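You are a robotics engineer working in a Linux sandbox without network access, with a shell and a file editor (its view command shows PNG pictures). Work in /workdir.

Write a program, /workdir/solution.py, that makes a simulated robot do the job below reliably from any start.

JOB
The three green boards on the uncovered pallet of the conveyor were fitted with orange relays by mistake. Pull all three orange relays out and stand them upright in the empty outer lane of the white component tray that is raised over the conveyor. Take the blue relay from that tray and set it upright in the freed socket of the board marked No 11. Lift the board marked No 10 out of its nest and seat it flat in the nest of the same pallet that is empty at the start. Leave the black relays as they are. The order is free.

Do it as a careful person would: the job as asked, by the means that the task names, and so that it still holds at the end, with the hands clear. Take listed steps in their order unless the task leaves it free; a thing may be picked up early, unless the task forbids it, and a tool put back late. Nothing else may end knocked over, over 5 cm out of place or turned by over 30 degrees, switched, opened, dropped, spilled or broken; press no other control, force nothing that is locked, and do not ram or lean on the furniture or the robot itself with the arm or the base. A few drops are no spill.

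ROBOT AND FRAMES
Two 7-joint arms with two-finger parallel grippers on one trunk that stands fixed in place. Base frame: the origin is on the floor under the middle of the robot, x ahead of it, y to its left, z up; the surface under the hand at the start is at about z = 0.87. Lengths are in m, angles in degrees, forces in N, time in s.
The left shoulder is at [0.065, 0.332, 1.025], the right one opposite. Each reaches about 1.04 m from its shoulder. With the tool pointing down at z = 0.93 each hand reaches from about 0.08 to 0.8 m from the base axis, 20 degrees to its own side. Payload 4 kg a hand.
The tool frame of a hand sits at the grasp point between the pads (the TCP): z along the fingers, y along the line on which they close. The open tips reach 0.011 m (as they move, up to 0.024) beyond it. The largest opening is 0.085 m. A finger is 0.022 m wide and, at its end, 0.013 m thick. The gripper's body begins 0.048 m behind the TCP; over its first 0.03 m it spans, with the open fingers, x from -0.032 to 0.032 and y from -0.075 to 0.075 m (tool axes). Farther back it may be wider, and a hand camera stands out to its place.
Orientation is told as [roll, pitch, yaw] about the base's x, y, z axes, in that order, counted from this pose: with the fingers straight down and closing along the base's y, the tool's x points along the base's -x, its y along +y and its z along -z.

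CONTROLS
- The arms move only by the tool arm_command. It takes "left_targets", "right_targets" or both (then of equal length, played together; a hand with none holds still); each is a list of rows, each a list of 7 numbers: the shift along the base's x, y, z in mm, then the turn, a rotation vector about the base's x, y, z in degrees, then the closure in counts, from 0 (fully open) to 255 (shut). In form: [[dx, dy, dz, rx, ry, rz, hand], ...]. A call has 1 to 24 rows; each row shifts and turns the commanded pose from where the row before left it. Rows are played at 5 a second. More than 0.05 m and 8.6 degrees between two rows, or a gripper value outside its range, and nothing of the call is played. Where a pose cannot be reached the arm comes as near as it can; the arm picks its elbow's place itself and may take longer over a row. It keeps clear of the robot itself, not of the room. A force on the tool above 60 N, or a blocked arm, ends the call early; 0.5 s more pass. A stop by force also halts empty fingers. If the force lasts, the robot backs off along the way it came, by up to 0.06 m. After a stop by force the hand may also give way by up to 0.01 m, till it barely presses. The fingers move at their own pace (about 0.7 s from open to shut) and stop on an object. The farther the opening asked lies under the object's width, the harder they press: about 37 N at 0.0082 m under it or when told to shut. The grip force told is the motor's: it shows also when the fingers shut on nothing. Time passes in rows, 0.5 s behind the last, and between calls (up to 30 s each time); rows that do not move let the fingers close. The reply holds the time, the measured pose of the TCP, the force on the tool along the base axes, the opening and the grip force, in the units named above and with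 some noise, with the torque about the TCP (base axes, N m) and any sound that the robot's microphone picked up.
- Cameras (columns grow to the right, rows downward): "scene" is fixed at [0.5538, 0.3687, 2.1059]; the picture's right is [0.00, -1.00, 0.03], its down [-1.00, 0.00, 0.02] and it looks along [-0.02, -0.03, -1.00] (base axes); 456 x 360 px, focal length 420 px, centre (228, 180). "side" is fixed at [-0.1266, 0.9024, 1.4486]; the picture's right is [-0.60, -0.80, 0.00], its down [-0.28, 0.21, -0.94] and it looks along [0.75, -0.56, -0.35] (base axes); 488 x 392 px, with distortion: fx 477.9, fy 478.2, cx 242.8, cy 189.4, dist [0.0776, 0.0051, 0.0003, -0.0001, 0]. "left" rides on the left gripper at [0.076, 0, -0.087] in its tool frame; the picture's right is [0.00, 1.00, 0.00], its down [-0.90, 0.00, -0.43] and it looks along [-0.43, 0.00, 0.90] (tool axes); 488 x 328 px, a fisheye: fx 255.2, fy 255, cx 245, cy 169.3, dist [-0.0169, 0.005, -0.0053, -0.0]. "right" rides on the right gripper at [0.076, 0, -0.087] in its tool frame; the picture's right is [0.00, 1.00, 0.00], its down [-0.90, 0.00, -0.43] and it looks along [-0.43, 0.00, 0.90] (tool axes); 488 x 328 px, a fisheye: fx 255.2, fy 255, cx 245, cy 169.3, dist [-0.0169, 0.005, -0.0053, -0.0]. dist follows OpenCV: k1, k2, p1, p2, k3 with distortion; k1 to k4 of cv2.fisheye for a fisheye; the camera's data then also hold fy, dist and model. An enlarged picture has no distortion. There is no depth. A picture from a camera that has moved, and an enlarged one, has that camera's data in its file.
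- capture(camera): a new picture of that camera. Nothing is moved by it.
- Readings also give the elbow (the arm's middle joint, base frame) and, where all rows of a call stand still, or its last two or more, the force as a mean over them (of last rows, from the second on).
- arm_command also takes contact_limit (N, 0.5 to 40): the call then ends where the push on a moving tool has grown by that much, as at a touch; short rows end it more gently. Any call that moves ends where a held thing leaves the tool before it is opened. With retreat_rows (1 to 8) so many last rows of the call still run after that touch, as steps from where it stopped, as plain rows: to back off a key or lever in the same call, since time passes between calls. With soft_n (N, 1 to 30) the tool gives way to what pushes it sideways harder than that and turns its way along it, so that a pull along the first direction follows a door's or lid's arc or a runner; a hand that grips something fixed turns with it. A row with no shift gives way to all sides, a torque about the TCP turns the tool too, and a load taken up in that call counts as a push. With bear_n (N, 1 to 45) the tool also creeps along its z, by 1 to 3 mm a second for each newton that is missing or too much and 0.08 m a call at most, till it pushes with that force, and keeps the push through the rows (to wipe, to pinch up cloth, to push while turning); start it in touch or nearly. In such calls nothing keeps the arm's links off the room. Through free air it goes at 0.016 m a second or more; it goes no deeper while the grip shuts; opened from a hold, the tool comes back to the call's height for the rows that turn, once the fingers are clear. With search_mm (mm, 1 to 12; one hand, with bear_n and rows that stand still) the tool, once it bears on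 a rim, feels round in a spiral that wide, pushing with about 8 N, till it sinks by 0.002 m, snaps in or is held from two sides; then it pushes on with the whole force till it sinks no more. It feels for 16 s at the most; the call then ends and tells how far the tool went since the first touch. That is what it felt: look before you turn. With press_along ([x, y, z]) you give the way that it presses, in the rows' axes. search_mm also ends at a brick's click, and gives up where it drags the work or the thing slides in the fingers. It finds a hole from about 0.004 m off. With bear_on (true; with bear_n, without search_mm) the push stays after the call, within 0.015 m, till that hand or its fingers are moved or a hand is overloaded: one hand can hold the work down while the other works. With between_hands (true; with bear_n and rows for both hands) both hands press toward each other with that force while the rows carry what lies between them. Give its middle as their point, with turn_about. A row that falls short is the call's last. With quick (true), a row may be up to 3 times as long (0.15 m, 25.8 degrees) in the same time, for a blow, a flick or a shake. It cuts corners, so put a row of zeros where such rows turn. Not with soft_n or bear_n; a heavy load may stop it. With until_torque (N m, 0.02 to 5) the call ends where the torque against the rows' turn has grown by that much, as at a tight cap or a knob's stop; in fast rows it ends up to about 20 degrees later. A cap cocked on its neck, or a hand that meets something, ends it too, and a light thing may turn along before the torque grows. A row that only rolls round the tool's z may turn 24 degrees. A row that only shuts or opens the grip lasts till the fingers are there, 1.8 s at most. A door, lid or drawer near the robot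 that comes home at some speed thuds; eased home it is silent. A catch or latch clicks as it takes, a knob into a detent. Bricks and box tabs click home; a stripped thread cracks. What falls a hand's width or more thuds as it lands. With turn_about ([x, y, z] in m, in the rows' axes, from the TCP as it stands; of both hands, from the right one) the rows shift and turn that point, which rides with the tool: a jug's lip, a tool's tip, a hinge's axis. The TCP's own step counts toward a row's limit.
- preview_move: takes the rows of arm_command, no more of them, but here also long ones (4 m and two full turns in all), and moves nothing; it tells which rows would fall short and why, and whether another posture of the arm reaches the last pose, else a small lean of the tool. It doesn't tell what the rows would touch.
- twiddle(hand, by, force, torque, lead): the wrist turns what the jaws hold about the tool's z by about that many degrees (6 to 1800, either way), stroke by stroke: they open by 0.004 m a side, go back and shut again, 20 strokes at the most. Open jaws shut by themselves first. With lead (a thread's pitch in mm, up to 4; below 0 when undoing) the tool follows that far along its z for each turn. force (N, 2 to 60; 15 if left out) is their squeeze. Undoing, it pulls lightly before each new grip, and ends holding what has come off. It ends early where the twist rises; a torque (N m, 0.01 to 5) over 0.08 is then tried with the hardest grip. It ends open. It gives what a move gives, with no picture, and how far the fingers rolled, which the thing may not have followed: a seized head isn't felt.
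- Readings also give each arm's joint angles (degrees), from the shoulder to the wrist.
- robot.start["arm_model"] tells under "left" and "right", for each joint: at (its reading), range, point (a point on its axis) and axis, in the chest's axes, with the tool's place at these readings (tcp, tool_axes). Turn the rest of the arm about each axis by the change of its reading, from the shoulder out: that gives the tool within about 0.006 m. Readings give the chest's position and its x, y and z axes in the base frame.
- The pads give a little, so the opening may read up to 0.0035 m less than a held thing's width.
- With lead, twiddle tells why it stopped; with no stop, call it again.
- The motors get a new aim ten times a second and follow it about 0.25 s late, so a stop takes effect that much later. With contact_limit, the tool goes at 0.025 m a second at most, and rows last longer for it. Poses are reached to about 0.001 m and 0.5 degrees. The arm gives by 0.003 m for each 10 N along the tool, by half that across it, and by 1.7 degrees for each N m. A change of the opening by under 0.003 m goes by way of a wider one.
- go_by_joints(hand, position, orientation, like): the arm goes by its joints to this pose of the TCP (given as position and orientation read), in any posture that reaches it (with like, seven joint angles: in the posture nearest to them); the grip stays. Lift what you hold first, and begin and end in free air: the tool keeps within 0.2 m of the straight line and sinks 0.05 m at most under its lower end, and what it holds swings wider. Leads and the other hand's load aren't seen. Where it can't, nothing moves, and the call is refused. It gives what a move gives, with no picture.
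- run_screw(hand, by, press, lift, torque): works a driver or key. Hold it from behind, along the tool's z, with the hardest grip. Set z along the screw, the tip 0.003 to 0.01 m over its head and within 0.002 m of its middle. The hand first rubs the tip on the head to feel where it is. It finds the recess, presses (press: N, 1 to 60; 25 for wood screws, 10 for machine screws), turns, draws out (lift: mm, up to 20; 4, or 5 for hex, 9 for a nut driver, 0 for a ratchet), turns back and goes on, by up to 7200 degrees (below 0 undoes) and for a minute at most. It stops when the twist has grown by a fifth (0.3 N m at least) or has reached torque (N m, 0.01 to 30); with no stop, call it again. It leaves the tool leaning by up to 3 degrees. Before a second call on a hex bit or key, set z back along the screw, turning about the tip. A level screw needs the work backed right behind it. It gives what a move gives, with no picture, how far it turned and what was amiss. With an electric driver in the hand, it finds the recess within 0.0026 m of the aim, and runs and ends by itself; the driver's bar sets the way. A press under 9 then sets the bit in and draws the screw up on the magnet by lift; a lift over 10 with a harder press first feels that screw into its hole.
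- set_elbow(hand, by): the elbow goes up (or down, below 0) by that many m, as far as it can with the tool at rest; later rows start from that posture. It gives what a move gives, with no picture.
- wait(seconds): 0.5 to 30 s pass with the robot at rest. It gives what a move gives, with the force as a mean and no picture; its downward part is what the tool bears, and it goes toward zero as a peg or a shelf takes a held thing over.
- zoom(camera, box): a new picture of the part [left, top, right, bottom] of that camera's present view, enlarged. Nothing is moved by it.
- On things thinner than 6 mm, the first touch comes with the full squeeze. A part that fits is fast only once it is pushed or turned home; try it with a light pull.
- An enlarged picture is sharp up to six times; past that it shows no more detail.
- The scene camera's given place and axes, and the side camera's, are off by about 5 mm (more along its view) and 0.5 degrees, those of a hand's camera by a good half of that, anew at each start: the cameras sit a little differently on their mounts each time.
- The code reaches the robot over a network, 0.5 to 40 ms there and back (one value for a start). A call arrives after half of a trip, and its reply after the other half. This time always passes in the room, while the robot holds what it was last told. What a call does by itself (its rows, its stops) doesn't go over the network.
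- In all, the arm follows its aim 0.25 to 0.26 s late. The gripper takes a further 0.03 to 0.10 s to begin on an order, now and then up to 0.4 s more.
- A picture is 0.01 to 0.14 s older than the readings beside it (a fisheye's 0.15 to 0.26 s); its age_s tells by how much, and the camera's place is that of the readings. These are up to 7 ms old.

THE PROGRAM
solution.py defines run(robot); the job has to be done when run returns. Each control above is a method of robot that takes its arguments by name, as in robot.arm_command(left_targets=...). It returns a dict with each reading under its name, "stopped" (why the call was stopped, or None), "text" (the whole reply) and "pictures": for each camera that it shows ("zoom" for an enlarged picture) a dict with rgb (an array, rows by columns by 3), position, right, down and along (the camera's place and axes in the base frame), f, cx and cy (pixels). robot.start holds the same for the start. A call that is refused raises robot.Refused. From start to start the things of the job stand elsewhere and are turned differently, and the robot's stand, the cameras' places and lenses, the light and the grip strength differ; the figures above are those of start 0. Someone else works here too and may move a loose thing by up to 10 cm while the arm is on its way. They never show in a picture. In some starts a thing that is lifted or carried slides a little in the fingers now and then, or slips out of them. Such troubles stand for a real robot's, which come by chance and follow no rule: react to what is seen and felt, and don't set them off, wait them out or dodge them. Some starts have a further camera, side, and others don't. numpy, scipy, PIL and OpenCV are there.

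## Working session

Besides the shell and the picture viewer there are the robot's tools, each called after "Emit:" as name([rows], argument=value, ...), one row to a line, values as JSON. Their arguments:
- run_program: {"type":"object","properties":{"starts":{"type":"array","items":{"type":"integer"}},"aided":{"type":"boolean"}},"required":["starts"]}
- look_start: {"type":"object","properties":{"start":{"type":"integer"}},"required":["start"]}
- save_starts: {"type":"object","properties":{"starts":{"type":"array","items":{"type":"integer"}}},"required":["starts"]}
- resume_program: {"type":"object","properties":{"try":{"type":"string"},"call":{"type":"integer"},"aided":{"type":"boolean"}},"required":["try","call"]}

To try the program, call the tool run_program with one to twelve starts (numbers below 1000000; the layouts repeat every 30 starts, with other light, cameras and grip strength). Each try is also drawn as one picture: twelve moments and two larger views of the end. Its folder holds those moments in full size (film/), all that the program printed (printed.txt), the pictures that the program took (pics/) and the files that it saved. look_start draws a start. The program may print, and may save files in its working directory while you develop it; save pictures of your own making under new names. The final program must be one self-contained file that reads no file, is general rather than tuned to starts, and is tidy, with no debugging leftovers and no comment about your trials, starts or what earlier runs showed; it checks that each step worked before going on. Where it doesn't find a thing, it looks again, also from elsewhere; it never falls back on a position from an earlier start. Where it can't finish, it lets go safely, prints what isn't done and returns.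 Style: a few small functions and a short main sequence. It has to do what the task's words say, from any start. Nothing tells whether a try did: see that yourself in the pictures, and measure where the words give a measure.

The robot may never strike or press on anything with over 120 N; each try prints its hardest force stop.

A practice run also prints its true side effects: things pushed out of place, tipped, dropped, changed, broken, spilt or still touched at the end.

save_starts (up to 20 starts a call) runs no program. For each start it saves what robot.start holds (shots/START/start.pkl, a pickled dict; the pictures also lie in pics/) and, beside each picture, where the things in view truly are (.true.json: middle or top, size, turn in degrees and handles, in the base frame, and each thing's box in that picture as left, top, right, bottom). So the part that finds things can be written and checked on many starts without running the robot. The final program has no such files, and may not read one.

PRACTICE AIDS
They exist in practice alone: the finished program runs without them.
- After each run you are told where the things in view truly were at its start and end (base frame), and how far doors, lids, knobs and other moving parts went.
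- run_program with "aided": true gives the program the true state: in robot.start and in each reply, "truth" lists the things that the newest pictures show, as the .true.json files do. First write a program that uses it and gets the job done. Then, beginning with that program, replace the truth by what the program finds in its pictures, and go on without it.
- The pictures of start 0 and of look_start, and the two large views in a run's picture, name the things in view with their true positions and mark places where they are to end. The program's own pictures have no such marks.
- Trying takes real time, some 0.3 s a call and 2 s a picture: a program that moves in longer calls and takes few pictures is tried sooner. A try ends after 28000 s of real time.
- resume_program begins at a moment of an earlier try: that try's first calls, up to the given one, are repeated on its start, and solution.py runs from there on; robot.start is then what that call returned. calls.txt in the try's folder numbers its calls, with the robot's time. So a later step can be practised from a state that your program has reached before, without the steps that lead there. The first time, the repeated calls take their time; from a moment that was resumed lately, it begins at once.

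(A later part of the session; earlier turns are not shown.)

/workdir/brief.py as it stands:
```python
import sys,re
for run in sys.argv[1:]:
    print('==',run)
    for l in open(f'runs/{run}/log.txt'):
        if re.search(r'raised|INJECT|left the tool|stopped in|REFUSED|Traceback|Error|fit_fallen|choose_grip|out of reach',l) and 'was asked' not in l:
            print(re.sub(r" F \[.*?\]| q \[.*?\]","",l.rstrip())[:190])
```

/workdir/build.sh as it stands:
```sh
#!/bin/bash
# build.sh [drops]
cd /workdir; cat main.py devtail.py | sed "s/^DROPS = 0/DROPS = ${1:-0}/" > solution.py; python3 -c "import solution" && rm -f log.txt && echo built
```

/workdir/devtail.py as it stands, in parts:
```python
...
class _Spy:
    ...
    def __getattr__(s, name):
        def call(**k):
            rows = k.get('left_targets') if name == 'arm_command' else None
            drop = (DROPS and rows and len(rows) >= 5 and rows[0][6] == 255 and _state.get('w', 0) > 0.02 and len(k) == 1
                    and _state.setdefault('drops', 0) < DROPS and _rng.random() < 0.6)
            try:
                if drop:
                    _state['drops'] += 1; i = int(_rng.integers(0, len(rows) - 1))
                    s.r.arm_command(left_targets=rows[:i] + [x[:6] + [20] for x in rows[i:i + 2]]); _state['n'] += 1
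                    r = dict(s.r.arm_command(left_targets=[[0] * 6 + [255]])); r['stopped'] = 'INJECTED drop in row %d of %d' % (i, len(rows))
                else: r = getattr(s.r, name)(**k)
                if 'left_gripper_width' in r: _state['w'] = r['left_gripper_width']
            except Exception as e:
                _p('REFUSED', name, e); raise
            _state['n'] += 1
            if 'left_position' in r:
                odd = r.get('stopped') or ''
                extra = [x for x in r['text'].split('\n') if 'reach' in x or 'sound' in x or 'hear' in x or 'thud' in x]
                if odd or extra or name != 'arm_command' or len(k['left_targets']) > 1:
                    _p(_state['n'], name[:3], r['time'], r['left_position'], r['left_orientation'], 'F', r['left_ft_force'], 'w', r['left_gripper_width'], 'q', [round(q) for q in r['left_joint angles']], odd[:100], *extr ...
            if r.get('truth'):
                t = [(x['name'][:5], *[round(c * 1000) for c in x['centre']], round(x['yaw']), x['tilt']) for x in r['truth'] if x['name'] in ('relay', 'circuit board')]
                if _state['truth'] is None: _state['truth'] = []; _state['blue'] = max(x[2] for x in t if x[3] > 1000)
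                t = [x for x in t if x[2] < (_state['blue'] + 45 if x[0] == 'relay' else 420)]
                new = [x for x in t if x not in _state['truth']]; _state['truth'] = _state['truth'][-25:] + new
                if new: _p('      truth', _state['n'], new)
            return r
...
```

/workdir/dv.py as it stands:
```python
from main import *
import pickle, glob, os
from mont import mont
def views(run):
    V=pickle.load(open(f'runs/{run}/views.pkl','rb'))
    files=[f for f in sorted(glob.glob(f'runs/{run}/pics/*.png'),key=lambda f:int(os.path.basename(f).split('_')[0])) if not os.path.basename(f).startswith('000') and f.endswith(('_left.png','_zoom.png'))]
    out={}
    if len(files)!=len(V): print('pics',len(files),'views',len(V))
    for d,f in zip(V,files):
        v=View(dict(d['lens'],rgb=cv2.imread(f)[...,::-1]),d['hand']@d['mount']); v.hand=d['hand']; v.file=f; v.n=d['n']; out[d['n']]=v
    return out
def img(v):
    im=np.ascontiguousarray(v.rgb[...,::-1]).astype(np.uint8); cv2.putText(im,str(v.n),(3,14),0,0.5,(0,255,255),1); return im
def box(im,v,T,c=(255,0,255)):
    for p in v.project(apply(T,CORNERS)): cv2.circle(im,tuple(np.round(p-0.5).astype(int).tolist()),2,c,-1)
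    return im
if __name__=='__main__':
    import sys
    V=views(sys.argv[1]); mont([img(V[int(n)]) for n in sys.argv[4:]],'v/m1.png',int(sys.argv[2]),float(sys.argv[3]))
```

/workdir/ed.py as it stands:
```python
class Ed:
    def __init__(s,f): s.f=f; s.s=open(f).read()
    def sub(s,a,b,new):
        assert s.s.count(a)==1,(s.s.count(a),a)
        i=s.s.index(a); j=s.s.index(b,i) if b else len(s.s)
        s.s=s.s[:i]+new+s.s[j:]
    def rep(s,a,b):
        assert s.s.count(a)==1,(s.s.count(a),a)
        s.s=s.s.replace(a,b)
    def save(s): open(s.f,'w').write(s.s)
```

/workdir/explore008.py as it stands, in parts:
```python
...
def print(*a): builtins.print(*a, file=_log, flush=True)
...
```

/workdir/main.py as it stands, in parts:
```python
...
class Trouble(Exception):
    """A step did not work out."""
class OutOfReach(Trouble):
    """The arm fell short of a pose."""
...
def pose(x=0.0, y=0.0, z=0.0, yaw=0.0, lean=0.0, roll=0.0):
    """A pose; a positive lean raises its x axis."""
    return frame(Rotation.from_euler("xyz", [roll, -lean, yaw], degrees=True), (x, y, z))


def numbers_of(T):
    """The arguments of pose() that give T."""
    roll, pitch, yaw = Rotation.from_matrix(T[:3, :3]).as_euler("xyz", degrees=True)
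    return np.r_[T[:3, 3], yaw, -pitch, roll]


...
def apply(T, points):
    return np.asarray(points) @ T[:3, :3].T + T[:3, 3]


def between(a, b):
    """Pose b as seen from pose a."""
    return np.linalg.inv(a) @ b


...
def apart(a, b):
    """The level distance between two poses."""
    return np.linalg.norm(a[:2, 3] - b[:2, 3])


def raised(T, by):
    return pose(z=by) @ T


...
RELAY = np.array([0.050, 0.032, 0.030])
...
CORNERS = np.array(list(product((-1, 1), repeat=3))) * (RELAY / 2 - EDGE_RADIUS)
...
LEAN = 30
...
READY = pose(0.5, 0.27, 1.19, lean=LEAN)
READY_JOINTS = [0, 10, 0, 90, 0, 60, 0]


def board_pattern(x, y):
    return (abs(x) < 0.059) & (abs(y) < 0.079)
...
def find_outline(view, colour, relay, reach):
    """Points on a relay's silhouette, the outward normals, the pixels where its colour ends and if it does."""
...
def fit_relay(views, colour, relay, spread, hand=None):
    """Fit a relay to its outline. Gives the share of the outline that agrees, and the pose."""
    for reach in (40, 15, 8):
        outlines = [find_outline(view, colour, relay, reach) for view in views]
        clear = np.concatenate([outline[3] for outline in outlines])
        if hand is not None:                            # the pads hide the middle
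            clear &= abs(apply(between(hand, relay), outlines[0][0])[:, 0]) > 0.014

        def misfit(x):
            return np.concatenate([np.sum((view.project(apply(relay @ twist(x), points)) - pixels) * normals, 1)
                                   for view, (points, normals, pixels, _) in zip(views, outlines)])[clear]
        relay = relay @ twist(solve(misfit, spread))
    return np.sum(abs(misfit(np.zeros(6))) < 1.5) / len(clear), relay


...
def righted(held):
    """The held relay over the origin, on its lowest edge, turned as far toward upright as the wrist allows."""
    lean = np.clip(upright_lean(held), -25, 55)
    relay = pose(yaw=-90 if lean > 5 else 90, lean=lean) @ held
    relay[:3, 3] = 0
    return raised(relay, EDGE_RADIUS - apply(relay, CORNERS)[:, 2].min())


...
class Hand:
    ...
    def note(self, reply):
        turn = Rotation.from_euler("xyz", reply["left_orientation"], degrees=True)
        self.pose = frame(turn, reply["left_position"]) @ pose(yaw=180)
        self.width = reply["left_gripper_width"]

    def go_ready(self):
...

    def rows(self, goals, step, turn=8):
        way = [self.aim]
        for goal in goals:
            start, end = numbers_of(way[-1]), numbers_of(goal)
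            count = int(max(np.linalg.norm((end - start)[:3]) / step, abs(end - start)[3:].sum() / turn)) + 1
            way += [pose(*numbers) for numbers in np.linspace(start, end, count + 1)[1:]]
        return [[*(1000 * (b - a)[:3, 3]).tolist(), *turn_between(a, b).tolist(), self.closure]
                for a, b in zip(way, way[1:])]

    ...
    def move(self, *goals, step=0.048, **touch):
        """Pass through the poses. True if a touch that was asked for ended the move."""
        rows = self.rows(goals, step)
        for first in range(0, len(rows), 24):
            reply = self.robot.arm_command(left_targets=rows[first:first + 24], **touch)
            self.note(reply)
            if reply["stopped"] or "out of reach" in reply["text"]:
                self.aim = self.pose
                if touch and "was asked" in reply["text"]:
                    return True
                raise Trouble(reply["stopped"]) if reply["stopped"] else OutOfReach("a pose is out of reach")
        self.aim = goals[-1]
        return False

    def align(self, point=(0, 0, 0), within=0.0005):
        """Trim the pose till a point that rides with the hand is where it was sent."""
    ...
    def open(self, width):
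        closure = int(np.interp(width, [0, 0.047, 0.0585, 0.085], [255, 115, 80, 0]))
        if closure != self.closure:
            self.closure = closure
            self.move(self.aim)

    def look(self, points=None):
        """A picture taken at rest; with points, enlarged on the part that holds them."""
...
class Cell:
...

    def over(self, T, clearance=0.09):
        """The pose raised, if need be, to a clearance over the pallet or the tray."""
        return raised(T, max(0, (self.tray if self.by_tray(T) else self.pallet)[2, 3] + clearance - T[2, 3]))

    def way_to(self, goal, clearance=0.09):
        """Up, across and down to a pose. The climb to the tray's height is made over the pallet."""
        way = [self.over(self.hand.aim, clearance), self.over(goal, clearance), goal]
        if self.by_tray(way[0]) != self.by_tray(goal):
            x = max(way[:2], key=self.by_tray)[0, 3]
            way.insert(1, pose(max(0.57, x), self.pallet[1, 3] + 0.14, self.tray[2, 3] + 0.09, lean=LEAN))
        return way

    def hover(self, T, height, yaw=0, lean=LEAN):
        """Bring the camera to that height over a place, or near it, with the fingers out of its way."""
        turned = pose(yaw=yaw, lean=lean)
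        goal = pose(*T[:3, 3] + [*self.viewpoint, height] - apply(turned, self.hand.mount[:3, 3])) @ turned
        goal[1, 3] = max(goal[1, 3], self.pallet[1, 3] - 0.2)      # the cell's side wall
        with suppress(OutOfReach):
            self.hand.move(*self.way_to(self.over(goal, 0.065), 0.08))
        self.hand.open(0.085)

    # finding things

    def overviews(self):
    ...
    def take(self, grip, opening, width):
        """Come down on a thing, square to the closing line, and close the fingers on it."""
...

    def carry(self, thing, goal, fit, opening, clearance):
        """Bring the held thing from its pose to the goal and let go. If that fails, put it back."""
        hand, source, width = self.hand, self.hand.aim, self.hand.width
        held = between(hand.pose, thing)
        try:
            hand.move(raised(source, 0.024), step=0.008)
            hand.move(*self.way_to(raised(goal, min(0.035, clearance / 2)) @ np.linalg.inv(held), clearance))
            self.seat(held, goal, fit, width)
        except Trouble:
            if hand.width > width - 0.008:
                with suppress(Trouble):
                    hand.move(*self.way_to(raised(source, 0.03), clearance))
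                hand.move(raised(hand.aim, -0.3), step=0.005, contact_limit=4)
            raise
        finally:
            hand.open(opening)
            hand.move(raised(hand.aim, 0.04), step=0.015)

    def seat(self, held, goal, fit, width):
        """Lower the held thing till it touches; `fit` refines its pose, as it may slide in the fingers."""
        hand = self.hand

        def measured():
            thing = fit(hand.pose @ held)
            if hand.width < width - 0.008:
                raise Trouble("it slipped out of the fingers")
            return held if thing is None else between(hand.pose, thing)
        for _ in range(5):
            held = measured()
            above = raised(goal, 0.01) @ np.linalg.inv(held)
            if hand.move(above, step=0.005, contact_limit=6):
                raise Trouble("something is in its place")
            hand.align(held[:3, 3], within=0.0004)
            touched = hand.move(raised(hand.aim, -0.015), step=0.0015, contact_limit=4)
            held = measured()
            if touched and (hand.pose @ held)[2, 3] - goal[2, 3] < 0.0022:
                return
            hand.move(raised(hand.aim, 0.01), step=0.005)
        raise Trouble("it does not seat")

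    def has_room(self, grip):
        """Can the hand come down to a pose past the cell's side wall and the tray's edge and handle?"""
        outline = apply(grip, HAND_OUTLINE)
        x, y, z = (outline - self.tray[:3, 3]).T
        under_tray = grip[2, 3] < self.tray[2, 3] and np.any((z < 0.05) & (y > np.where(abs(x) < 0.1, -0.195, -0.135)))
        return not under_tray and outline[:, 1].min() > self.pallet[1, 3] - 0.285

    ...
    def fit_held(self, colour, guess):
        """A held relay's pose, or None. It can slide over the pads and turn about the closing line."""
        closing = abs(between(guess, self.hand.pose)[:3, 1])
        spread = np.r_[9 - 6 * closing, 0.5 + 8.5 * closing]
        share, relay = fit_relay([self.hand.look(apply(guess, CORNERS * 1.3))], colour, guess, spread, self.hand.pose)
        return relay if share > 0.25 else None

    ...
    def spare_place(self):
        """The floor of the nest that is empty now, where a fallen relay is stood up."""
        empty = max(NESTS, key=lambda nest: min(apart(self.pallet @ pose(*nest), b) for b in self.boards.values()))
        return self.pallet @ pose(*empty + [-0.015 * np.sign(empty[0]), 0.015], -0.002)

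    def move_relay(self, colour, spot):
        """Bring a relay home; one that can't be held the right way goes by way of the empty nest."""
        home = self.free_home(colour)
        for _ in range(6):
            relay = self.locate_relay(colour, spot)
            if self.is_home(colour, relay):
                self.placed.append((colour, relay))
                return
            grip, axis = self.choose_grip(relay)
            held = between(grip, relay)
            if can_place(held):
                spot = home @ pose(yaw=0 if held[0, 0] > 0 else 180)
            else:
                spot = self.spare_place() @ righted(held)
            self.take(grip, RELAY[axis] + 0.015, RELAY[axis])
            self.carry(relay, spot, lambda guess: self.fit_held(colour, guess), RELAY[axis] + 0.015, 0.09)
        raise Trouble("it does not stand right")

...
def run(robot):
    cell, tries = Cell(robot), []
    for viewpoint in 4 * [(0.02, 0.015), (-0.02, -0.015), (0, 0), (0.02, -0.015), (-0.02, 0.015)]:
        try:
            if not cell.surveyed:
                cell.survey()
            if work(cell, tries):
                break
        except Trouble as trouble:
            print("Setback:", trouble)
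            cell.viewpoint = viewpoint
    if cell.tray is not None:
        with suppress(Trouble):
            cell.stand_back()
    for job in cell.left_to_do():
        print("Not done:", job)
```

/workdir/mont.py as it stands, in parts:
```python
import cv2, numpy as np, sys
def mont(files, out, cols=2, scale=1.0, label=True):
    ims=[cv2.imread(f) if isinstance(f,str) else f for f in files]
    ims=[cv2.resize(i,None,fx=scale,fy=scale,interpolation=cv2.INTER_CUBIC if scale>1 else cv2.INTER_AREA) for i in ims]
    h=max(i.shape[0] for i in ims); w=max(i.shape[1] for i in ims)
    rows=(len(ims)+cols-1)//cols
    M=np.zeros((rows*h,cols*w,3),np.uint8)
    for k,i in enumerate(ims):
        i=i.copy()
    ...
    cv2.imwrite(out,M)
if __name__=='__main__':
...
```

```bash
cd /workdir && cp main.py main_v2.py && cat > e1.py <<'EOF'
from ed import Ed
e=Ed('main.py')
e.rep('''        self.width = reply["left_gripper_width"]
''','''        self.width, self.swivel = reply["left_gripper_width"], reply["left_joint angles"][2]
''')
e.rep('''        rows = self.rows(goals, step)
        for first in range(0, len(rows), 24):
            reply = self.robot.arm_command(left_targets=rows[first:first + 24], **touch)
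''','''        rows = self.rows(goals, step)
        batch = 24 if np.abs(rows)[:, 3:6].sum() < 45 else 6    # long turns let the elbow sink toward the tray
        for first in range(0, len(rows), batch):
            reply = self.robot.arm_command(left_targets=rows[first:first + batch], **touch)
''')
e.rep('''OutOfReach("a pose is out of reach")
        self.aim = goals[-1]
''','''OutOfReach("a pose is out of reach")
            if abs(self.swivel) > 25 and len(rows) > 1 and not touch:
                self.raise_elbow()
        self.aim = goals[-1]
''')
e.rep('''    def rows(self, goals, step, turn=8):
''','''    def raise_elbow(self):
        with suppress(self.robot.Refused):
            self.note(self.robot.set_elbow(hand="left", by=0.3))

    def rows(self, goals, step, turn=8):
''')
e.rep('''    def carry(self, thing, goal, fit, opening, clearance):''','''    def carry(self, thing, goal, fit, opening, clearance, slack=0.0022):''')
e.rep('''            self.seat(held, goal, fit, width)''','''            self.seat(held, goal, fit, width, slack)''')
e.rep('''    def seat(self, held, goal, fit, width):''','''    def seat(self, held, goal, fit, width, slack):''')
e.rep('''raised(hand.aim, -0.015), step=0.0015''','''raised(hand.aim, -0.013 - slack), step=0.0015''')
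e.rep('''- goal[2, 3] < 0.0022:''','''- goal[2, 3] < slack:''')
e.rep('''                spot = home @ pose(yaw=0 if held[0, 0] > 0 else 180)
            else:
                spot = self.spare_place() @ righted(held)
            self.take(grip, RELAY[axis] + 0.015, RELAY[axis])
            self.carry(relay, spot, lambda guess: self.fit_held(colour, guess), RELAY[axis] + 0.015, 0.09)
''','''                spot, slack = home @ pose(yaw=0 if held[0, 0] > 0 else 180), 0.0022
            else:
                spot, slack = self.spare_place() @ righted(held), 0.012
            self.take(grip, RELAY[axis] + 0.015, RELAY[axis])
            self.carry(relay, spot, lambda guess: self.fit_held(colour, guess), RELAY[axis] + 0.015, 0.09, slack)
''')
e.rep('''in 4 * [(0.02''','''in 8 * [(0.02''')
e.save()
EOF
python3 e1.py && sed -i "s/            if 'left_position' in r:/            if name == 'set_elbow': _p('   ELBOW', r['left_elbow'], r['text'].split(chr(10))[0][:150])\n            if 'left_position' in r:/" devtail.py && ./build.sh 3
```

```text
built
```

Emit:
run_program(starts=[5,1], aided=true)

```text
start 5: the program ran to its end; ended at 570 s after 545 calls; force stops 0; side effects: blue relay tipped; blue relay was dropped, not set down; picture: runs/017_start5/film.png
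truly, at the start (base frame, m): relay middle [0.524, 0.3, 0.948], turned -90.0 degrees; third lane of the cell component tray top [0.634, 0.617, 1.064], turned -90.0 degrees; relay middle [0.674, 0.3, 0.948], turned -90.0 degrees; relay middle [0.524, 0.113, 0.948], turned -90.0 degrees; relay middle [0.555, 0.73, 1.079], turned -90.0 degrees; relay socket of board No 11 top [0.674, 0.3, 0.933], turned -90.0 degrees; circuit board middle [0.522, 0.061, 0.941], turned -90.0 degrees; back right nest of pallet 3 top [0.672, 0.061, 0.931], turned -90.0 degrees; main switch middle [0.295, -0.335, 0.79], turned to 90.0 degrees (shut 0.0, open 90.0); conveyor direction switch middle [0.292, 0.323, 0.885], turned to 0.0 degrees (shut -45.0, open 45.0); emergency stop cover middle [0.291, 0.244, 0.903], turned to -0.0 degrees (shut 0.0, open 135.0); conveyor stop button middle [0.292, 0.398, 0.875], slid to -0.0 (shut 0.0, open 0.004); conveyor start button middle [0.292, 0.36, 0.875], slid to -0.0 (shut 0.0, open 0.004); conveyor key switch middle [0.292, 0.287, 0.885], turned to 0.0 degrees (shut 0.0, open 90.0); conveyor emergency stop middle [0.292, 0.244, 0.897], slid to 0.0 (shut 0.0, open 0.007); circuit board middle [0.522, 0.248, 0.941], turned -90.0 degrees
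truly, at the end (base frame, m): relay middle [0.536, 0.616, 1.079], turned -90.0 degrees; third lane of the cell component tray top [0.634, 0.616, 1.064], turned -90.0 degrees; relay middle [0.675, 0.615, 1.079], turned -90.0 degrees; relay middle [0.607, 0.614, 1.079], turned -90.0 degrees; relay middle [0.694, 0.523, 0.835], turned -147.0 degrees; relay socket of board No 11 top [0.675, 0.299, 0.933], turned -90.0 degrees; circuit board middle [0.674, 0.061, 0.941], turned -90.0 degrees; back right nest of pallet 3 top [0.673, 0.061, 0.931], turned -90.0 degrees; circuit board middle [0.522, 0.602, 0.941], turned -90.0 degrees; cell component tray middle [0.634, 0.708, 1.071], turned -90.0 degrees; circuit board middle [0.522, 0.248, 0.941], turned -90.0 degrees; main switch middle [0.295, -0.335, 0.79], turned to 90.0 degrees (shut 0.0, open 90.0); relay middle [0.506, 0.791, 1.079], turned -91.0 degrees; circuit board middle [0.672, 0.602, 0.941], turned -90.0 degrees; relay middle [0.557, 0.791, 1.079], turned -90.0 degrees; relay middle [0.608, 0.791, 1.079], turned -90.0 degrees
truly, parts that move: main switch turns from 0 (shut) to 90 (open) degrees: 90 at the start, 90 to 90 on the way, 90 at the end; conveyor direction switch turns from -45 (shut) to 45 (open) degrees: 0 at the start, 0 to 0 on the way, 0 at the end; emergency stop cover turns from 0 (shut) to 135 (open) degrees: -0 at the start, -0 to -0 on the way, -0 at the end; conveyor stop button slides from 0 (shut) to 4 (open) mm: -0 at the start, -0 to -0 on the way, -0 at the end; conveyor start button slides from 0 (shut) to 4 (open) mm: -0 at the start, -0 to -0 on the way, -0 at the end; conveyor key switch turns from 0 (shut) to 90 (open) degrees: 0 at the start, 0 to 0 on the way, 0 at the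 end; conveyor emergency stop slides from 0 (shut) to 7 (open) mm: 0 at the start, 0 to 0 on the way, 0 at the end
Setback: something is in its place
Setback: INJECTED drop in row 12 of 14
Setback: stopped in row 1 (left hand): the held thing left the tool; the commanded pose is now the measured one
Setback: INJECTED drop in row 3 of 12
Setback: INJECTED drop in row 0 of 6
Not done: place the blue relay

start 1: the program ran to its end; ended at 466 s after 427 calls; force stops 0; side effects: none; picture: runs/017_start1/film.png
truly, at the start (base frame, m): relay middle [0.524, 0.3, 0.948], turned -90.0 degrees; third lane of the cell component tray top [0.631, 0.602, 1.064], turned -90.0 degrees; relay middle [0.674, 0.3, 0.948], turned -90.0 degrees; relay middle [0.524, 0.113, 0.948], turned -90.0 degrees; relay middle [0.551, 0.714, 1.079], turned -90.0 degrees; relay socket of board No 11 top [0.674, 0.3, 0.933], turned -90.0 degrees; circuit board middle [0.522, 0.061, 0.941], turned -90.0 degrees; back right nest of pallet 3 top [0.672, 0.061, 0.931], turned -90.0 degrees; main switch middle [0.295, -0.335, 0.79], turned to 90.0 degrees (shut 0.0, open 90.0); emergency stop cover middle [0.291, 0.244, 0.903], turned to -0.0 degrees (shut 0.0, open 135.0); conveyor direction switch middle [0.292, 0.323, 0.885], turned to 0.0 degrees (shut -45.0, open 45.0); conveyor emergency stop middle [0.292, 0.244, 0.897], slid to 0.0 (shut 0.0, open 0.007); conveyor key switch middle [0.292, 0.287, 0.885], turned to 0.0 degrees (shut 0.0, open 90.0); conveyor start button middle [0.292, 0.36, 0.875], slid to -0.0 (shut 0.0, open 0.004); conveyor stop button middle [0.292, 0.398, 0.875], slid to -0.0 (shut 0.0, open 0.004); circuit board middle [0.522, 0.248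, 0.941], turned -90.0 degrees
truly, at the end (base frame, m): relay middle [0.532, 0.599, 1.079], turned -90.0 degrees; third lane of the cell component tray top [0.631, 0.602, 1.064], turned -90.0 degrees; relay middle [0.671, 0.599, 1.079], turned 90.0 degrees; relay middle [0.602, 0.6, 1.079], turned -90.0 degrees; relay middle [0.674, 0.301, 0.948], turned -91.0 degrees; relay socket of board No 11 top [0.674, 0.3, 0.933], turned -90.0 degrees; circuit board middle [0.672, 0.062, 0.941], turned -90.0 degrees; back right nest of pallet 3 top [0.672, 0.061, 0.931], turned -90.0 degrees; cell component tray middle [0.631, 0.694, 1.071], turned -90.0 degrees; circuit board middle [0.522, 0.248, 0.941], turned -90.0 degrees; circuit board middle [0.522, 0.602, 0.941], turned -90.0 degrees; main switch middle [0.295, -0.335, 0.79], turned to 90.0 degrees (shut 0.0, open 90.0); circuit board middle [0.671, 0.248, 0.941], turned -90.0 degrees; circuit board middle [0.672, 0.602, 0.941], turned -90.0 degrees; relay middle [0.501, 0.777, 1.079], turned -91.0 degrees; relay middle [0.552, 0.777, 1.079], turned -90.0 degrees
truly, parts that move: main switch turns from 0 (shut) to 90 (open) degrees: 90 at the start, 90 to 90 on the way, 90 at the end; emergency stop cover turns from 0 (shut) to 135 (open) degrees: -0 at the start, -0 to -0 on the way, -0 at the end; conveyor direction switch turns from -45 (shut) to 45 (open) degrees: 0 at the start, 0 to 0 on the way, 0 at the end; conveyor emergency stop slides from 0 (shut) to 7 (open) mm: 0 at the start, 0 to 0 on the way, 0 at the end; conveyor key switch turns from 0 (shut) to 90 (open) degrees: 0 at the start, 0 to 0 on the way, 0 at the end; conveyor start button slides from 0 (shut) to 4 (open) mm: -0 at the start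, -0 to -0 on the way, -0 at the end; conveyor stop button slides from 0 (shut) to 4 (open) mm: -0 at the start, -0 to -0 on the way, -0 at the end
Setback: INJECTED drop in row 2 of 12
Setback: INJECTED drop in row 4 of 6
Setback: INJECTED drop in row 4 of 6
Setback: stopped in row 6 (left hand): the held thing left the tool; the commanded pose is now the measured one
```

```bash
cd /workdir && python3 brief.py 017_start5 017_start1 | cut -c1-150; grep -B1 -A1 ELBOW runs/017_start[15]/log.txt | sed -E 's/ F \[[^]]*\]//; s/runs.017_//' | grep -v truth | cut -c1-200 | head -30; grep -n -B22 "in its place" runs/017_start5/log.txt | sed -E 's/ q \[[^]]*\]//' | cut -c1-190
```

```text
== 017_start5
20 set 27.5 [0.5728, 0.1968, 1.0802] [-0.1, 15.0, 119.9] w 0.0852  left hand out of reach, approached as far as the arm can: row 1
38 set 48.2 [0.6057, 0.6686, 1.196] [-0.1, 30.2, 179.9] w 0.0852  left hand out of reach, approached as far as the arm can: row 1
  * choose_grip [] -> [<667.2 299.6 968.2 | r-0.4 l30.0 y0.2>, 1]
  * choose_grip [] -> [<547.4 729.3 1098.6 | r-0.3 l30.0 y0.3>, 1]
  ! seat raised something is in its place
113 arm 125.1 [0.5545, 0.5869, 1.1547] [0.1, 30.0, -179.2] w 0.0 stopped in row 13 (left hand): the held thing left the tool; the commanded pose is no
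148 arm 166.1 [0.6803, 0.7075, 1.185] [-0.2, 30.2, 180.0] w 0.0849  left hand out of reach, approached as far as the arm can: row 4 (row 4: joint 4 at
  * choose_grip [] -> [<517.8 112.6 968.2 | r-0.2 l30.0 y0.2>, 1]
166 arm 184.2 [0.5934, 0.289, 1.1483] [0.2, 30.1, -179.8] w 0.0 INJECTED drop in row 12 of 14
  * fit_fallen [orange] -> <544.5 180.3 951.2 | r-12.2 l0.4 y-16.9>
  * choose_grip [] -> [<539.0 186.4 970.9 | r-14.0 l29.3 y-10.0>, 1]
219 set 235.9 [0.5404, 0.1914, 1.0092] [14.1, 29.6, 170.0] w 0.0845  left hand out of reach, approached as far as the arm can: row 1
225 set 242.9 [0.5394, 0.1873, 0.9942] [14.1, 29.6, 170.0] w 0.0001  left hand out of reach, approached as far as the arm can: row 1
226 arm 243.6 [0.5392, 0.1868, 0.9953] [14.1, 29.7, 170.0] w 0.0001 stopped in row 1 (left hand): the held thing left the tool; the commanded pose is 
229 set 246.6 [0.5398, 0.1878, 1.0346] [14.1, 29.6, 170.0] w 0.0462  left hand out of reach, approached as far as the arm can: row 1
  * fit_fallen [orange] -> <542.2 167.6 952.6 | r-12.5 l2.6 y-11.3>
  * choose_grip [] -> [<536.3 173.3 972.3 | r-14.3 l29.2 y-4.8>, 1]
280 set 302.6 [0.5386, 0.1805, 1.0096] [14.1, 29.0, 175.3] w 0.0851  left hand out of reach, approached as far as the arm can: row 1
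  * choose_grip [] -> [<517.6 299.7 968.0 | r0.4 l30.0 y-0.1>, 1]
317 arm 343.2 [0.5658, 0.3423, 1.1544] [0.0, 29.6, 179.8] w 0.0 INJECTED drop in row 3 of 12
  * fit_fallen [orange] -> <563.5 294.1 952.8 | r-1.1 l-6.7 y1.3>
  * choose_grip [] -> [<556.5 294.4 972.9 | r-1.3 l30.0 y2.1>, 1]
378 set 406.4 [0.5275, 0.6136, 1.1319] [0.5, 37.1, -179.6] w 0.0319  left hand out of reach, approached as far as the arm can: row 1
388 set 415.9 [0.5273, 0.6151, 1.1378] [1.7, 35.9, -179.5] w 0.047  left hand out of reach, approached as far as the arm can: row 1
390 set 418.0 [0.5342, 0.6009, 1.1438] [0.0, 29.9, -179.9] w 0.0468  left hand out of reach, approached as far as the arm can: row 1
414 arm 440.8 [0.5178, 0.0479, 0.9872] [-0.5, -0.5, 180.0] w 0.0 INJECTED drop in row 0 of 6
418 set 447.2 [0.4861, 0.4596, 1.2079] [0.1, 25.0, 179.8] w 0.0586  left hand out of reach, approached as far as the arm can: row 1
436 set 462.8 [0.5624, 0.63, 1.1893] [0.1, 30.0, 179.8] w 0.0854  left hand out of reach, approached as far as the arm can: row 1
440 set 466.6 [0.5629, 0.7416, 1.1861] [0.0, 30.1, 179.8] w 0.0854  left hand out of reach, approached as far as the arm can: row 1
== 017_start1
20 set 27.3 [0.5768, 0.2006, 1.0788] [0.0, 14.8, 120.1] w 0.0853  left hand out of reach, approached as far as the arm can: row 1
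  * choose_grip [] -> [<666.9 299.7 968.7 | r0.2 l30.0 y-0.1>, 1]
66 arm 79.6 [0.6655, 0.2941, 1.1541] [0.3, 29.8, 179.9] w 0.0001 INJECTED drop in row 2 of 12
  * fit_fallen [orange] -> <678.2 333.1 951.9 | r-164.8 l0.2 y1.4>
  * choose_grip [] -> [<678.1 335.5 973.7 | r-0.2 l-10.0 y91.3>, 0]
103 set 121.1 [0.6851, 0.318, 1.013] [-0.1, 0.9, -117.1] w 0.0847  left hand out of reach, approached as far as the arm can: row 1
111 arm 134.0 [0.67, 0.2493, 1.0221] [-0.2, 13.1, -152.9] w 0.0 INJECTED drop in row 4 of 6
  * fit_fallen [orange] -> <681.4 257.1 957.3 | r89.9 l22.4 y-8.9>
  * choose_grip [] -> [<672.9 249.3 974.6 | r-28.3 l36.5 y98.8>, 0]
146 set 171.8 [0.663, 0.2208, 1.0156] [17.2, 32.3, -119.8] w 0.085  left hand out of reach, approached as far as the arm can: row 1
148 set 174.9 [0.6608, 0.2462, 1.0106] [26.5, 35.9, -86.8] w 0.085  left hand out of reach, approached as far as the arm can: row 1
157 arm 186.8 [0.6669, 0.187, 1.024] [17.7, 12.9, -84.5] w 0.0002 INJECTED drop in row 4 of 6
  * fit_fallen [orange] -> <657.0 136.1 952.8 | r-82.5 l-11.5 y-57.0>
  * choose_grip [] -> [<656.3 130.5 973.9 | r11.9 l14.7 y30.0>, 0]
203 set 240.2 [0.6571, 0.1008, 1.023] [-3.7, 45.9, 116.5] w 0.0503  left hand out of reach, approached as far as the arm can: row 1
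205 set 243.5 [0.6569, 0.0917, 1.0008] [-0.6, 54.9, 89.7] w 0.0503  left hand out of reach, approached as far as the arm can: row 1
216 set 256.4 [0.6386, 0.0801, 1.0225] [-0.2, 36.8, 155.8] w 0.0652  left hand out of reach, approached as far as the arm can: row 1
218 set 259.8 [0.6323, 0.0758, 1.0261] [0.0, 30.2, 179.6] w 0.0652  left hand out of reach, approached as far as the arm can: row 1
  * choose_grip [] -> [<649.8 91.9 966.6 | r0.1 l30.0 y-0.4>, 1]
258 set 301.5 [0.5294, 0.7102, 1.1521] [-0.1, 30.1, 179.8] w 0.0854  left hand out of reach, approached as far as the arm can: row 1
  * choose_grip [] -> [<543.5 714.2 1098.6 | r0.4 l30.0 y-0.2>, 1]
  * choose_grip [] -> [<517.2 112.7 968.6 | r0.2 l30.0 y-0.1>, 1]
  * choose_grip [] -> [<517.1 299.5 968.0 | r-0.2 l30.0 y0.1>, 1]
355 arm 403.7 [0.6285, 0.0493, 0.9867] [0.7, -0.9, -180.0] w 0.0 stopped in row 6 (left hand): the held thing left the tool; the commanded pose is now
start1/log.txt-19 arm 26.1 [0.5767, 0.2008, 1.0786] [0.1, 14.8, 120.1] w 0.0853 q [-13, 27, -34, 71, 5, 74, 43] 
start1/log.txt:   ELBOW [0.2364, 0.3588, 1.4051] time: 27.3
start1/log.txt-20 set 27.3 [0.5768, 0.2006, 1.0788] [0.0, 14.8, 120.1] w 0.0853 q [-7, 26, -24, 72, -1, 74, 46]  left hand out of reach, approached as far as the arm can: row 1
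--
start1/log.txt-102 arm 119.7 [0.6851, 0.3185, 1.0119] [-0.1, 0.9, -117.0] w 0.0847 q [10, 48, 25, 41, -18, 93, -56] 
start1/log.txt:   ELBOW [0.3689, 0.3067, 1.3069] time: 121.1
start1/log.txt-103 set 121.1 [0.6851, 0.318, 1.013] [-0.1, 0.9, -117.1] w 0.0847 q [6, 47, 13, 41, -9, 92, -60]  left hand out of reach, approached as far as the arm can: row 1
--
start1/log.txt-145 arm 170.5 [0.6628, 0.2209, 1.0153] [17.3, 32.2, -119.7] w 0.0845 q [42, 30, 29, 86, 19, 44, -86] 
start1/log.txt:   ELBOW [0.2301, 0.2175, 1.3937] time: 171.8
start1/log.txt-146 set 171.8 [0.663, 0.2208, 1.0156] [17.2, 32.3, -119.8] w 0.085 q [35, 29, 17, 86, 28, 46, -93]  left hand out of reach, approached as far as the arm can: row 1
start1/log.txt-147 arm 173.7 [0.6605, 0.2463, 1.0105] [26.5, 36.0, -86.8] w 0.085 q [44, 38, 28, 79, 30, 58, -121] 
start1/log.txt:   ELBOW [0.2622, 0.1758, 1.3592] time: 174.9
start1/log.txt-148 set 174.9 [0.6608, 0.2462, 1.0106] [26.5, 35.9, -86.8] w 0.085 q [39, 37, 19, 78, 36, 61, -126]  left hand out of reach, approached as far as the arm can: row 1
--
start1/log.txt:   ELBOW [0.2744, 0.3705, 1.3835] time: 240.2
start1/log.txt-203 set 240.2 [0.6571, 0.1008, 1.023] [-3.7, 45.9, 116.5] w 0.0503 q [-10, 32, -22, 89, -40, 38, 83]  left hand out of reach, approached as far as the arm can: row 1
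--
start1/log.txt:   ELBOW [0.3713, 0.3668, 1.3079] time: 243.5
start1/log.txt-205 set 243.5 [0.6569, 0.0917, 1.0008] [-0.6, 54.9, 89.7] w 0.0503 q [-6, 48, -9, 67, -51, 74, 109]  left hand out of reach, approached as far as the arm can: row 1
--
start1/log.txt-215 arm 255.3 [0.6385, 0.0799, 1.0234] [-0.1, 36.8, 155.9] w 0.0652 q [51, 26, 41, 95, -40, 33, 34] 
start1/log.txt:   ELBOW [0.1922, 0.2053, 1.4052] time: 256.4
start1/log.txt-216 set 256.4 [0.6386, 0.0801, 1.0225] [-0.2, 36.8, 155.8] w 0.0652 q [45, 25, 32, 95, -32, 30, 27]  left hand out of reach, approached as far as the arm can: row 1
start1/log.txt-217 arm 258.0 [0.6318, 0.0758, 1.0261] [0.0, 30.2, 179.7] w 0.0652 q [63, 34, 54, 84, -23, 46, -9] 
start1/log.txt:   ELBOW [0.2015, 0.1899, 1.3974] time: 259.8
start1/log.txt-218 set 259.8 [0.6323, 0.0758, 1.0261] [0.0, 30.2, 179.6] w 0.0652 q [46, 28, 24, 83, 4, 44, -29]  left hand out of reach, approached as far as the arm can: row 1
--
start1/log.txt-257 arm 300.1 [0.5294, 0.7106, 1.152] [-0.1, 30.1, 179.8] w 0.0854 q [-33, 26, 32, 63, -40, 79, 63] 
start1/log.txt:   ELBOW [0.1861, 0.4591, 1.4046] time: 301.5
83-  * find_pattern [view91] -> [0.980, <672.4 247.2 933.0 | r0.0 l-0.0 y-0.0>]
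84-  * fit_board [view93] -> <672.5 246.7 933.1 | r0.5 l0.1 y-0.0>
85-94 arm 104.9 [0.545, 0.7372, 1.1477] [-0.1, 29.7, -180.0] F [-1.2, 1.0, 0.3] w 0.0848 
86-  * find_blobs [view96, blue] -> [<554.7 729.3 1094.0 | r0.0 l-0.0 y-0.1>]
87-97 arm 106.7 [0.5322, 0.7305, 1.1473] [-0.1, 29.7, -180.0] F [-0.3, 0.1, -0.5] w 0.0848 
88-  * find_blobs [view99, blue] -> [<554.7 729.3 1094.0 | r0.0 l-0.0 y-0.1>]
89-    share 1.00 <554.4 729.2 1078.5 | r-0.3 l-0.6 y0.1>
90-  * fit_upright [view101, blue] -> <554.4 729.2 1078.5 | r-0.3 l-0.6 y0.1>
91-  * locate_relay [, blue, <567.8 736.1 1079.0 | r0.0 l-0.0 y-36.9>] -> <554.4 729.2 1078.5 | r-0.3 l-0.6 y0.1>
92-  * is_home [, blue, <554.4 729.2 1078.5 | r-0.3 l-0.6 y0.1>] -> False
93-  * choose_grip [] -> [<547.4 729.3 1098.6 | r-0.3 l30.0 y0.3>, 1]
94-103 arm 109.4 [0.5472, 0.7291, 1.1414] [0.3, 29.8, -179.6] F [0.8, 0.6, -0.2] w 0.0848 
95-106 arm 113.5 [0.5474, 0.7294, 1.0978] [0.4, 29.8, -179.7] F [1.0, -0.6, 0.7] w 0.0466 
96-  * take [, <547.4 729.3 1098.6 | r-0.3 l30.0 y0.3>, 0.047, 0.032] -> None
97-108 arm 116.0 [0.5468, 0.7297, 1.1227] [0.4, 29.8, -179.7] F [-0.7, -0.5, 0.4] w 0.0318 
98-      truth 108 [('relay', 555, 730, 1086, -90, 0)]
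99-109 arm 119.8 [0.6668, 0.3016, 0.9999] [-0.1, 30.1, -179.9] F [0.0, -0.3, -0.1] w 0.0318 
100-      truth 109 [('relay', 673, 302, 961, -90, 6)]
101-    share 0.22 <667.5 302.0 956.3 | r1.3 l-26.3 y1.3>
102-  * fit_held [blue] -> None
103-112 arm 122.0 [0.6679, 0.3003, 0.9925] [-0.1, 30.2, -179.8] F [0.0, 0.4, 1.0] w 0.0318 stopped in row 5 (left hand): the force on the tool changed by as much as was asked; the commanded 
104-      truth 112 [('relay', 525, 113, 948, -90, 0), ('relay', 676, 300, 954, -90, 0), ('circu', 523, 61, 941, -90, 0)]
105:  ! seat raised something is in its place
```

```bash
cd /workdir && cat > t_slide.py <<'EOF'
import re,glob,sys,numpy as np
for run in sorted(glob.glob('runs/01[2-9]_*')+glob.glob('runs/0[2-9]*')):
    try: L=open(run+'/log.txt').read().split('\n')
    except: continue
    out=[]
    for i,l in enumerate(L):
        if l.startswith('  * take [') and '0.032]' in l:
            hand=None; first=None
            for m in L[i+1:i+14]:
                a=re.match(r'\d+ arm [\d.]+ \[(.*?)\] \[(.*?)\].* w ([\d.]+)',m)
                if a: hand=np.array(eval(a[1]))*1000; w=float(a[3]); 
                t=re.match(r'\s+truth \d+ (.*)',m)
                if t and hand is not None and w>0.02:
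                    rs=[r for r in eval(t[1]) if r[0]=='relay' and np.linalg.norm(np.array(r[1:4])-hand)<50]
                    if rs: out.append('%d'%round(hand[2]-rs[0][3]-20)+('/%d'%rs[0][5] if rs[0][5]>2 else ''))
                if a and w<0.02: out.append('OUT'); break
                if 'fit_held' in m: break
            out.append('|')
    print(run[5:],' '.join(out))
EOF
python3 t_slide.py
```

```text
012_start0 -1 -1 0 -1 -2 -2 -2 -1 | -1 -1 0 0 0 0 -1 | 1 0 0 1 1 0 1 3 | 0 OUT |
012_start1 1 1 16 16 1 | 1 2 0 14 16 1 | 1 0 0 14 14 15 14 0 | 0 0 0 -1 0 0 |
012_start2 1 1 15 16 15 16 15 14 1 | 0 0 15 15 16 0 | 0 3 3 14 15 4 | 0 OUT |
012_start3 
012_start4 
012_start5 1 1 15 16 17 16 0 | 0 4 3 14 13 13 13 4 4 | 0 1 0 14 16 16 16 1 | 0 1 0 15 17 1 1 |
013_start1 -1 2 | 2 |
014_start1 
015_start0 1 0 3 | -2 2 1 | 1 2 2 | -1 0 1 |
015_start2 0 1 | -1 -1 | 2 1 1 | 2 2 2 |
015_start3 2 OUT | -1 -1 | 2 2 | 2 OUT | 0 5/3 |
015_start4 1 OUT | 0 1 | 0 2 3 | 1 2 1 | 0 0 | 2 1 |
016_start1 1 OUT | 0 OUT | 0 0 2 | 2 OUT | -1/17 -1 -1 | 15 OUT |
016_start5 2 OUT | 0 OUT | OUT | 2 2 | 18 OUT | 2 1 0 | -1 OUT | -1/93 -3/37 -5/28 | 1/96 -2/38 -3/31 | -1/95 0/39 -2/32 -1/32 | 0/95 -2/38 -3/30 | -2/95 -3/38 -4/30 -4/30 | -1 OUT | 1/14 4/3 4/3 | -1 -1 -1 |
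016_start7 4 OUT | 0 0 | 0 OUT | 7/8 OUT | -1/11 0 1 | -1 OUT | 1/5 0 0 |
016_start8 2 OUT | 1/6 -1 -2 | 0 1 0 | 0 OUT | 1 OUT | -2/76 OUT | 1/15 OUT | 0/12 2 2 |
017_start1 1 OUT | 0 0 0 | -1 2/3 2/3 | 0 1 1 | 0 0 0 |
017_start5 0 0 | 17 19/6 | -1 OUT | OUT | -1/13 -1 -1 | 1 OUT | -1/6 -1 -1 |
```

```bash
cd /workdir && python3 dv.py 017_start5 2 1.0 111 && python3 - <<'EOF'
from dv import *
V=views('017_start5'); print([n for n in V if 55<n<115])
ims=[img(V[n]) for n in V if 60<n<80 and V[n].lens.get('model')!='fisheye'][:2]+[img(V[111])]
mont(ims,'v/m1.png',3,0.8)
EOF
```

```text
[56, 58, 68, 80, 86, 88, 91, 93, 96, 99, 101, 111]
```

View /workdir/v/m1.png

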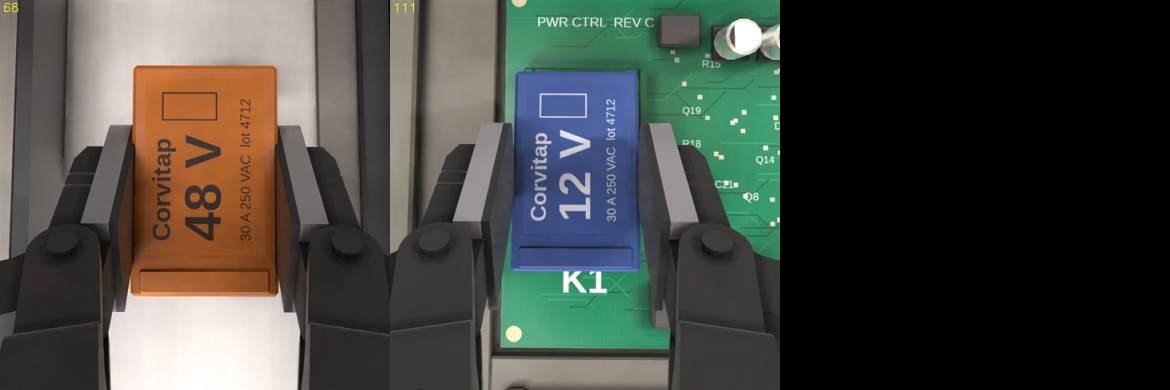

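```bash
cd /workdir && cat > e2.py <<'EOF'
from ed import Ed
e=Ed('main.py')
e.rep('''        batch = 24 if np.abs(rows)[:, 3:6].sum() < 45 else 6    # long turns let the elbow sink toward the tray
''','''        long_turn = np.abs(rows)[:, 3:6].sum() > 70             # lets the elbow sink toward the tray
        batch = 6 if long_turn else 24
''')
e.rep('''            if abs(self.swivel) > 25 and len(rows) > 1 and not touch:''','''            if long_turn and abs(self.swivel) > SWIVEL:''')
e.rep('''READY_JOINTS = [0, 10, 0, 90, 0, 60, 0]
''','''READY_JOINTS = [0, 10, 0, 90, 0, 60, 0]
SWIVEL = 28                                         # how far the elbow may swing from upright
CLEARANCE = 0.1                                     # of the TCP over the pallet or the tray, with a relay
''')
e.rep('''    def over(self, T, clearance=0.09):''','''    def over(self, T, clearance=CLEARANCE):''')
e.rep('''    def way_to(self, goal, clearance=0.09):''','''    def way_to(self, goal, clearance):''')
e.rep('''self.tray[2, 3] + 0.09, lean=LEAN))''','''self.tray[2, 3] + CLEARANCE, lean=LEAN))''')
e.rep('''        with suppress(OutOfReach):
            self.hand.move(*self.way_to(self.over(goal, 0.065), 0.08))
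''','''        with suppress(OutOfReach):
            if abs(self.hand.swivel) > SWIVEL:
                self.hand.move(*self.way_to(READY, 0.08))
                self.hand.go_ready()
            self.hand.move(*self.way_to(self.over(goal, 0.065), 0.08))
''')
e.rep('''[:, 0]) > 0.014''','''[:, 0]) > 0.013''')
e.sub('''    def carry(self''','''    def has_room(self''','''    def carry(self, thing, goal, fit, opening, clearance, slack=0.0022):
        """Bring the held thing from its pose to the goal and let go. If that fails, put it back."""
        hand, source, width = self.hand, self.hand.aim, self.hand.width

        def measured(held):
            seen = fit(hand.pose @ held)
            if hand.width < width - 0.008:
                raise Trouble("it slipped out of the fingers")
            return held if seen is None else between(hand.pose, seen)
        held = between(hand.pose, thing)
        try:
            hand.move(raised(source, 0.024), step=0.008)
            if measured(held)[2, 3] < held[2, 3] - 0.008:
                raise Trouble("it slid in the fingers")
            hand.move(*self.way_to(raised(goal, min(0.035, clearance / 2)) @ np.linalg.inv(held), clearance))
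            self.seat(held, goal, measured, slack)
        except Trouble:
            if hand.width > width - 0.008:
                if apart(hand.aim, source) > 0.005:
                    with suppress(Trouble):
                        hand.move(*self.way_to(raised(source, 0.03), clearance))
                hand.move(raised(hand.aim, -0.3), step=0.003, contact_limit=4)
            raise
        finally:
            hand.open(opening)
            hand.move(raised(hand.aim, 0.04), step=0.015)

    def seat(self, held, goal, measured, slack):
        """Lower the held thing till it touches at the goal's height; it is measured anew, as it may slide."""
        hand = self.hand
        for _ in range(5):
            held = measured(held)
            touched = hand.move(raised(goal, 0.01) @ np.linalg.inv(held), step=0.005, contact_limit=6)
            if not touched:
                hand.align(held[:3, 3], within=0.0004)
                touched = hand.move(raised(hand.aim, -0.013 - slack), step=0.0015, contact_limit=4)
            held = measured(held)
            if touched and (hand.pose @ held)[2, 3] - goal[2, 3] < slack:
                return
            hand.move(raised(hand.aim, 0.01), step=0.005)
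        raise Trouble("it does not seat")

''')
e.rep('''        share, relay = fit_relay([self.hand.look(apply(guess, CORNERS * 1.3))], colour, guess, spread, self.hand.pose)
''','''        views = [self.hand.look(apply(guess, CORNERS * 1.3))]
        share, relay = max((fit_relay(views, colour, raised(guess, -slide), spread, self.hand.pose)
                            for slide in (0, 0.014)), key=lambda fit: fit[0])
''')
e.rep('''RELAY[axis] + 0.015, 0.09, slack)''','''RELAY[axis] + 0.015, CLEARANCE, slack)''')
e.save()
EOF
python3 e2.py && cat > t_held.py <<'EOF'
from dv import *
import re,time
class H: pass
def test(run):
    V=views(run); L=open(f'runs/{run}/log.txt').read().split('\n'); out=[]
    for i,l in enumerate(L):
        m=re.match(r'  \* fit_held \[(\w+)\] -> (.*)',l)
        if m: out.append((i,m[1],m[2]))
    return V,out
V=views('017_start5')
for n,col,g in ((111,'blue',pose(0.0069,0,-0.0201)),(68,'orange',pose(0.0069,0,-0.0201)),(80,'orange',pose(0.0069,0,-0.0201))):
    v=V[n]; guess=pose(*v.hand[:3,3])@g
    for s in (0,0.007,0.014,0.02):
        t=time.time(); sh,r=fit_relay([v],col,raised(guess,-s),[9,3,9,.5,9,.5],v.hand); print(n,s,round(sh,2),(numbers_of(between(guess,r))*[1e3,1e3,1e3,1,1,1]).round(1),round(time.time()-t,2))
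EOF
python3 t_held.py
```

```text
111 0 0.3 [ -6.9   0.  -24.6   0.9 -28.9   1.5] 0.1
111 0.007 0.3 [ -6.9   0.  -24.6   0.9 -28.8   1.6] 0.09
111 0.014 0.54 [ -0.2  -0.4 -19.2   0.3  -5.2   0.1] 0.05
111 0.02 0.54 [ -0.2  -0.4 -19.2   0.2  -5.1   0.1] 0.04
68 0 0.56 [ 1.5 -0.5  0.4 -0.3  1.5  0.2] 0.04
68 0.007 0.56 [ 1.5 -0.4  0.4 -0.3  1.5  0.4] 0.06
68 0.014 0.56 [ 1.5 -0.4  0.4 -0.3  1.5  0.3] 0.06
68 0.02 0.54 [-10.2  -3.1 -36.4  -1.2  -5.5   5. ] 0.08
80 0 0.55 [ 1.  -0.5  0.4 -0.2  0.1  0.4] 0.05
80 0.007 0.55 [ 1.  -0.5  0.4 -0.2  0.1  0.5] 0.07
80 0.014 0.55 [ 1.  -0.5  0.4 -0.2  0.1  0.5] 0.06
80 0.02 0.55 [ 1.  -0.5  0.4 -0.2  0.1  0.4] 0.08
```

```bash
cd /workdir && cat > t_held2.py <<'EOF'
from dv import *
V=views('017_start5'); v=V[68]; guess=pose(*v.hand[:3,3])@pose(0.0069,0,-0.0201); ims=[]
for s in (0,0.02):
    sh,r=fit_relay([v],'orange',raised(guess,-s),[9,3,9,.5,9,.5],v.hand)
    im=box(img(v),v,r); pts,nr,px,cl=find_outline(v,'orange',r,8)
    for p,c in zip(px,cl): cv2.circle(im,tuple(np.round(p).astype(int).tolist()),1,(0,255,0) if c else (255,0,0),-1)
    ims.append(im)
mont(ims,'v/m1.png',2,1.0)
EOF
python3 t_held2.py
```

```text
(no output)
```

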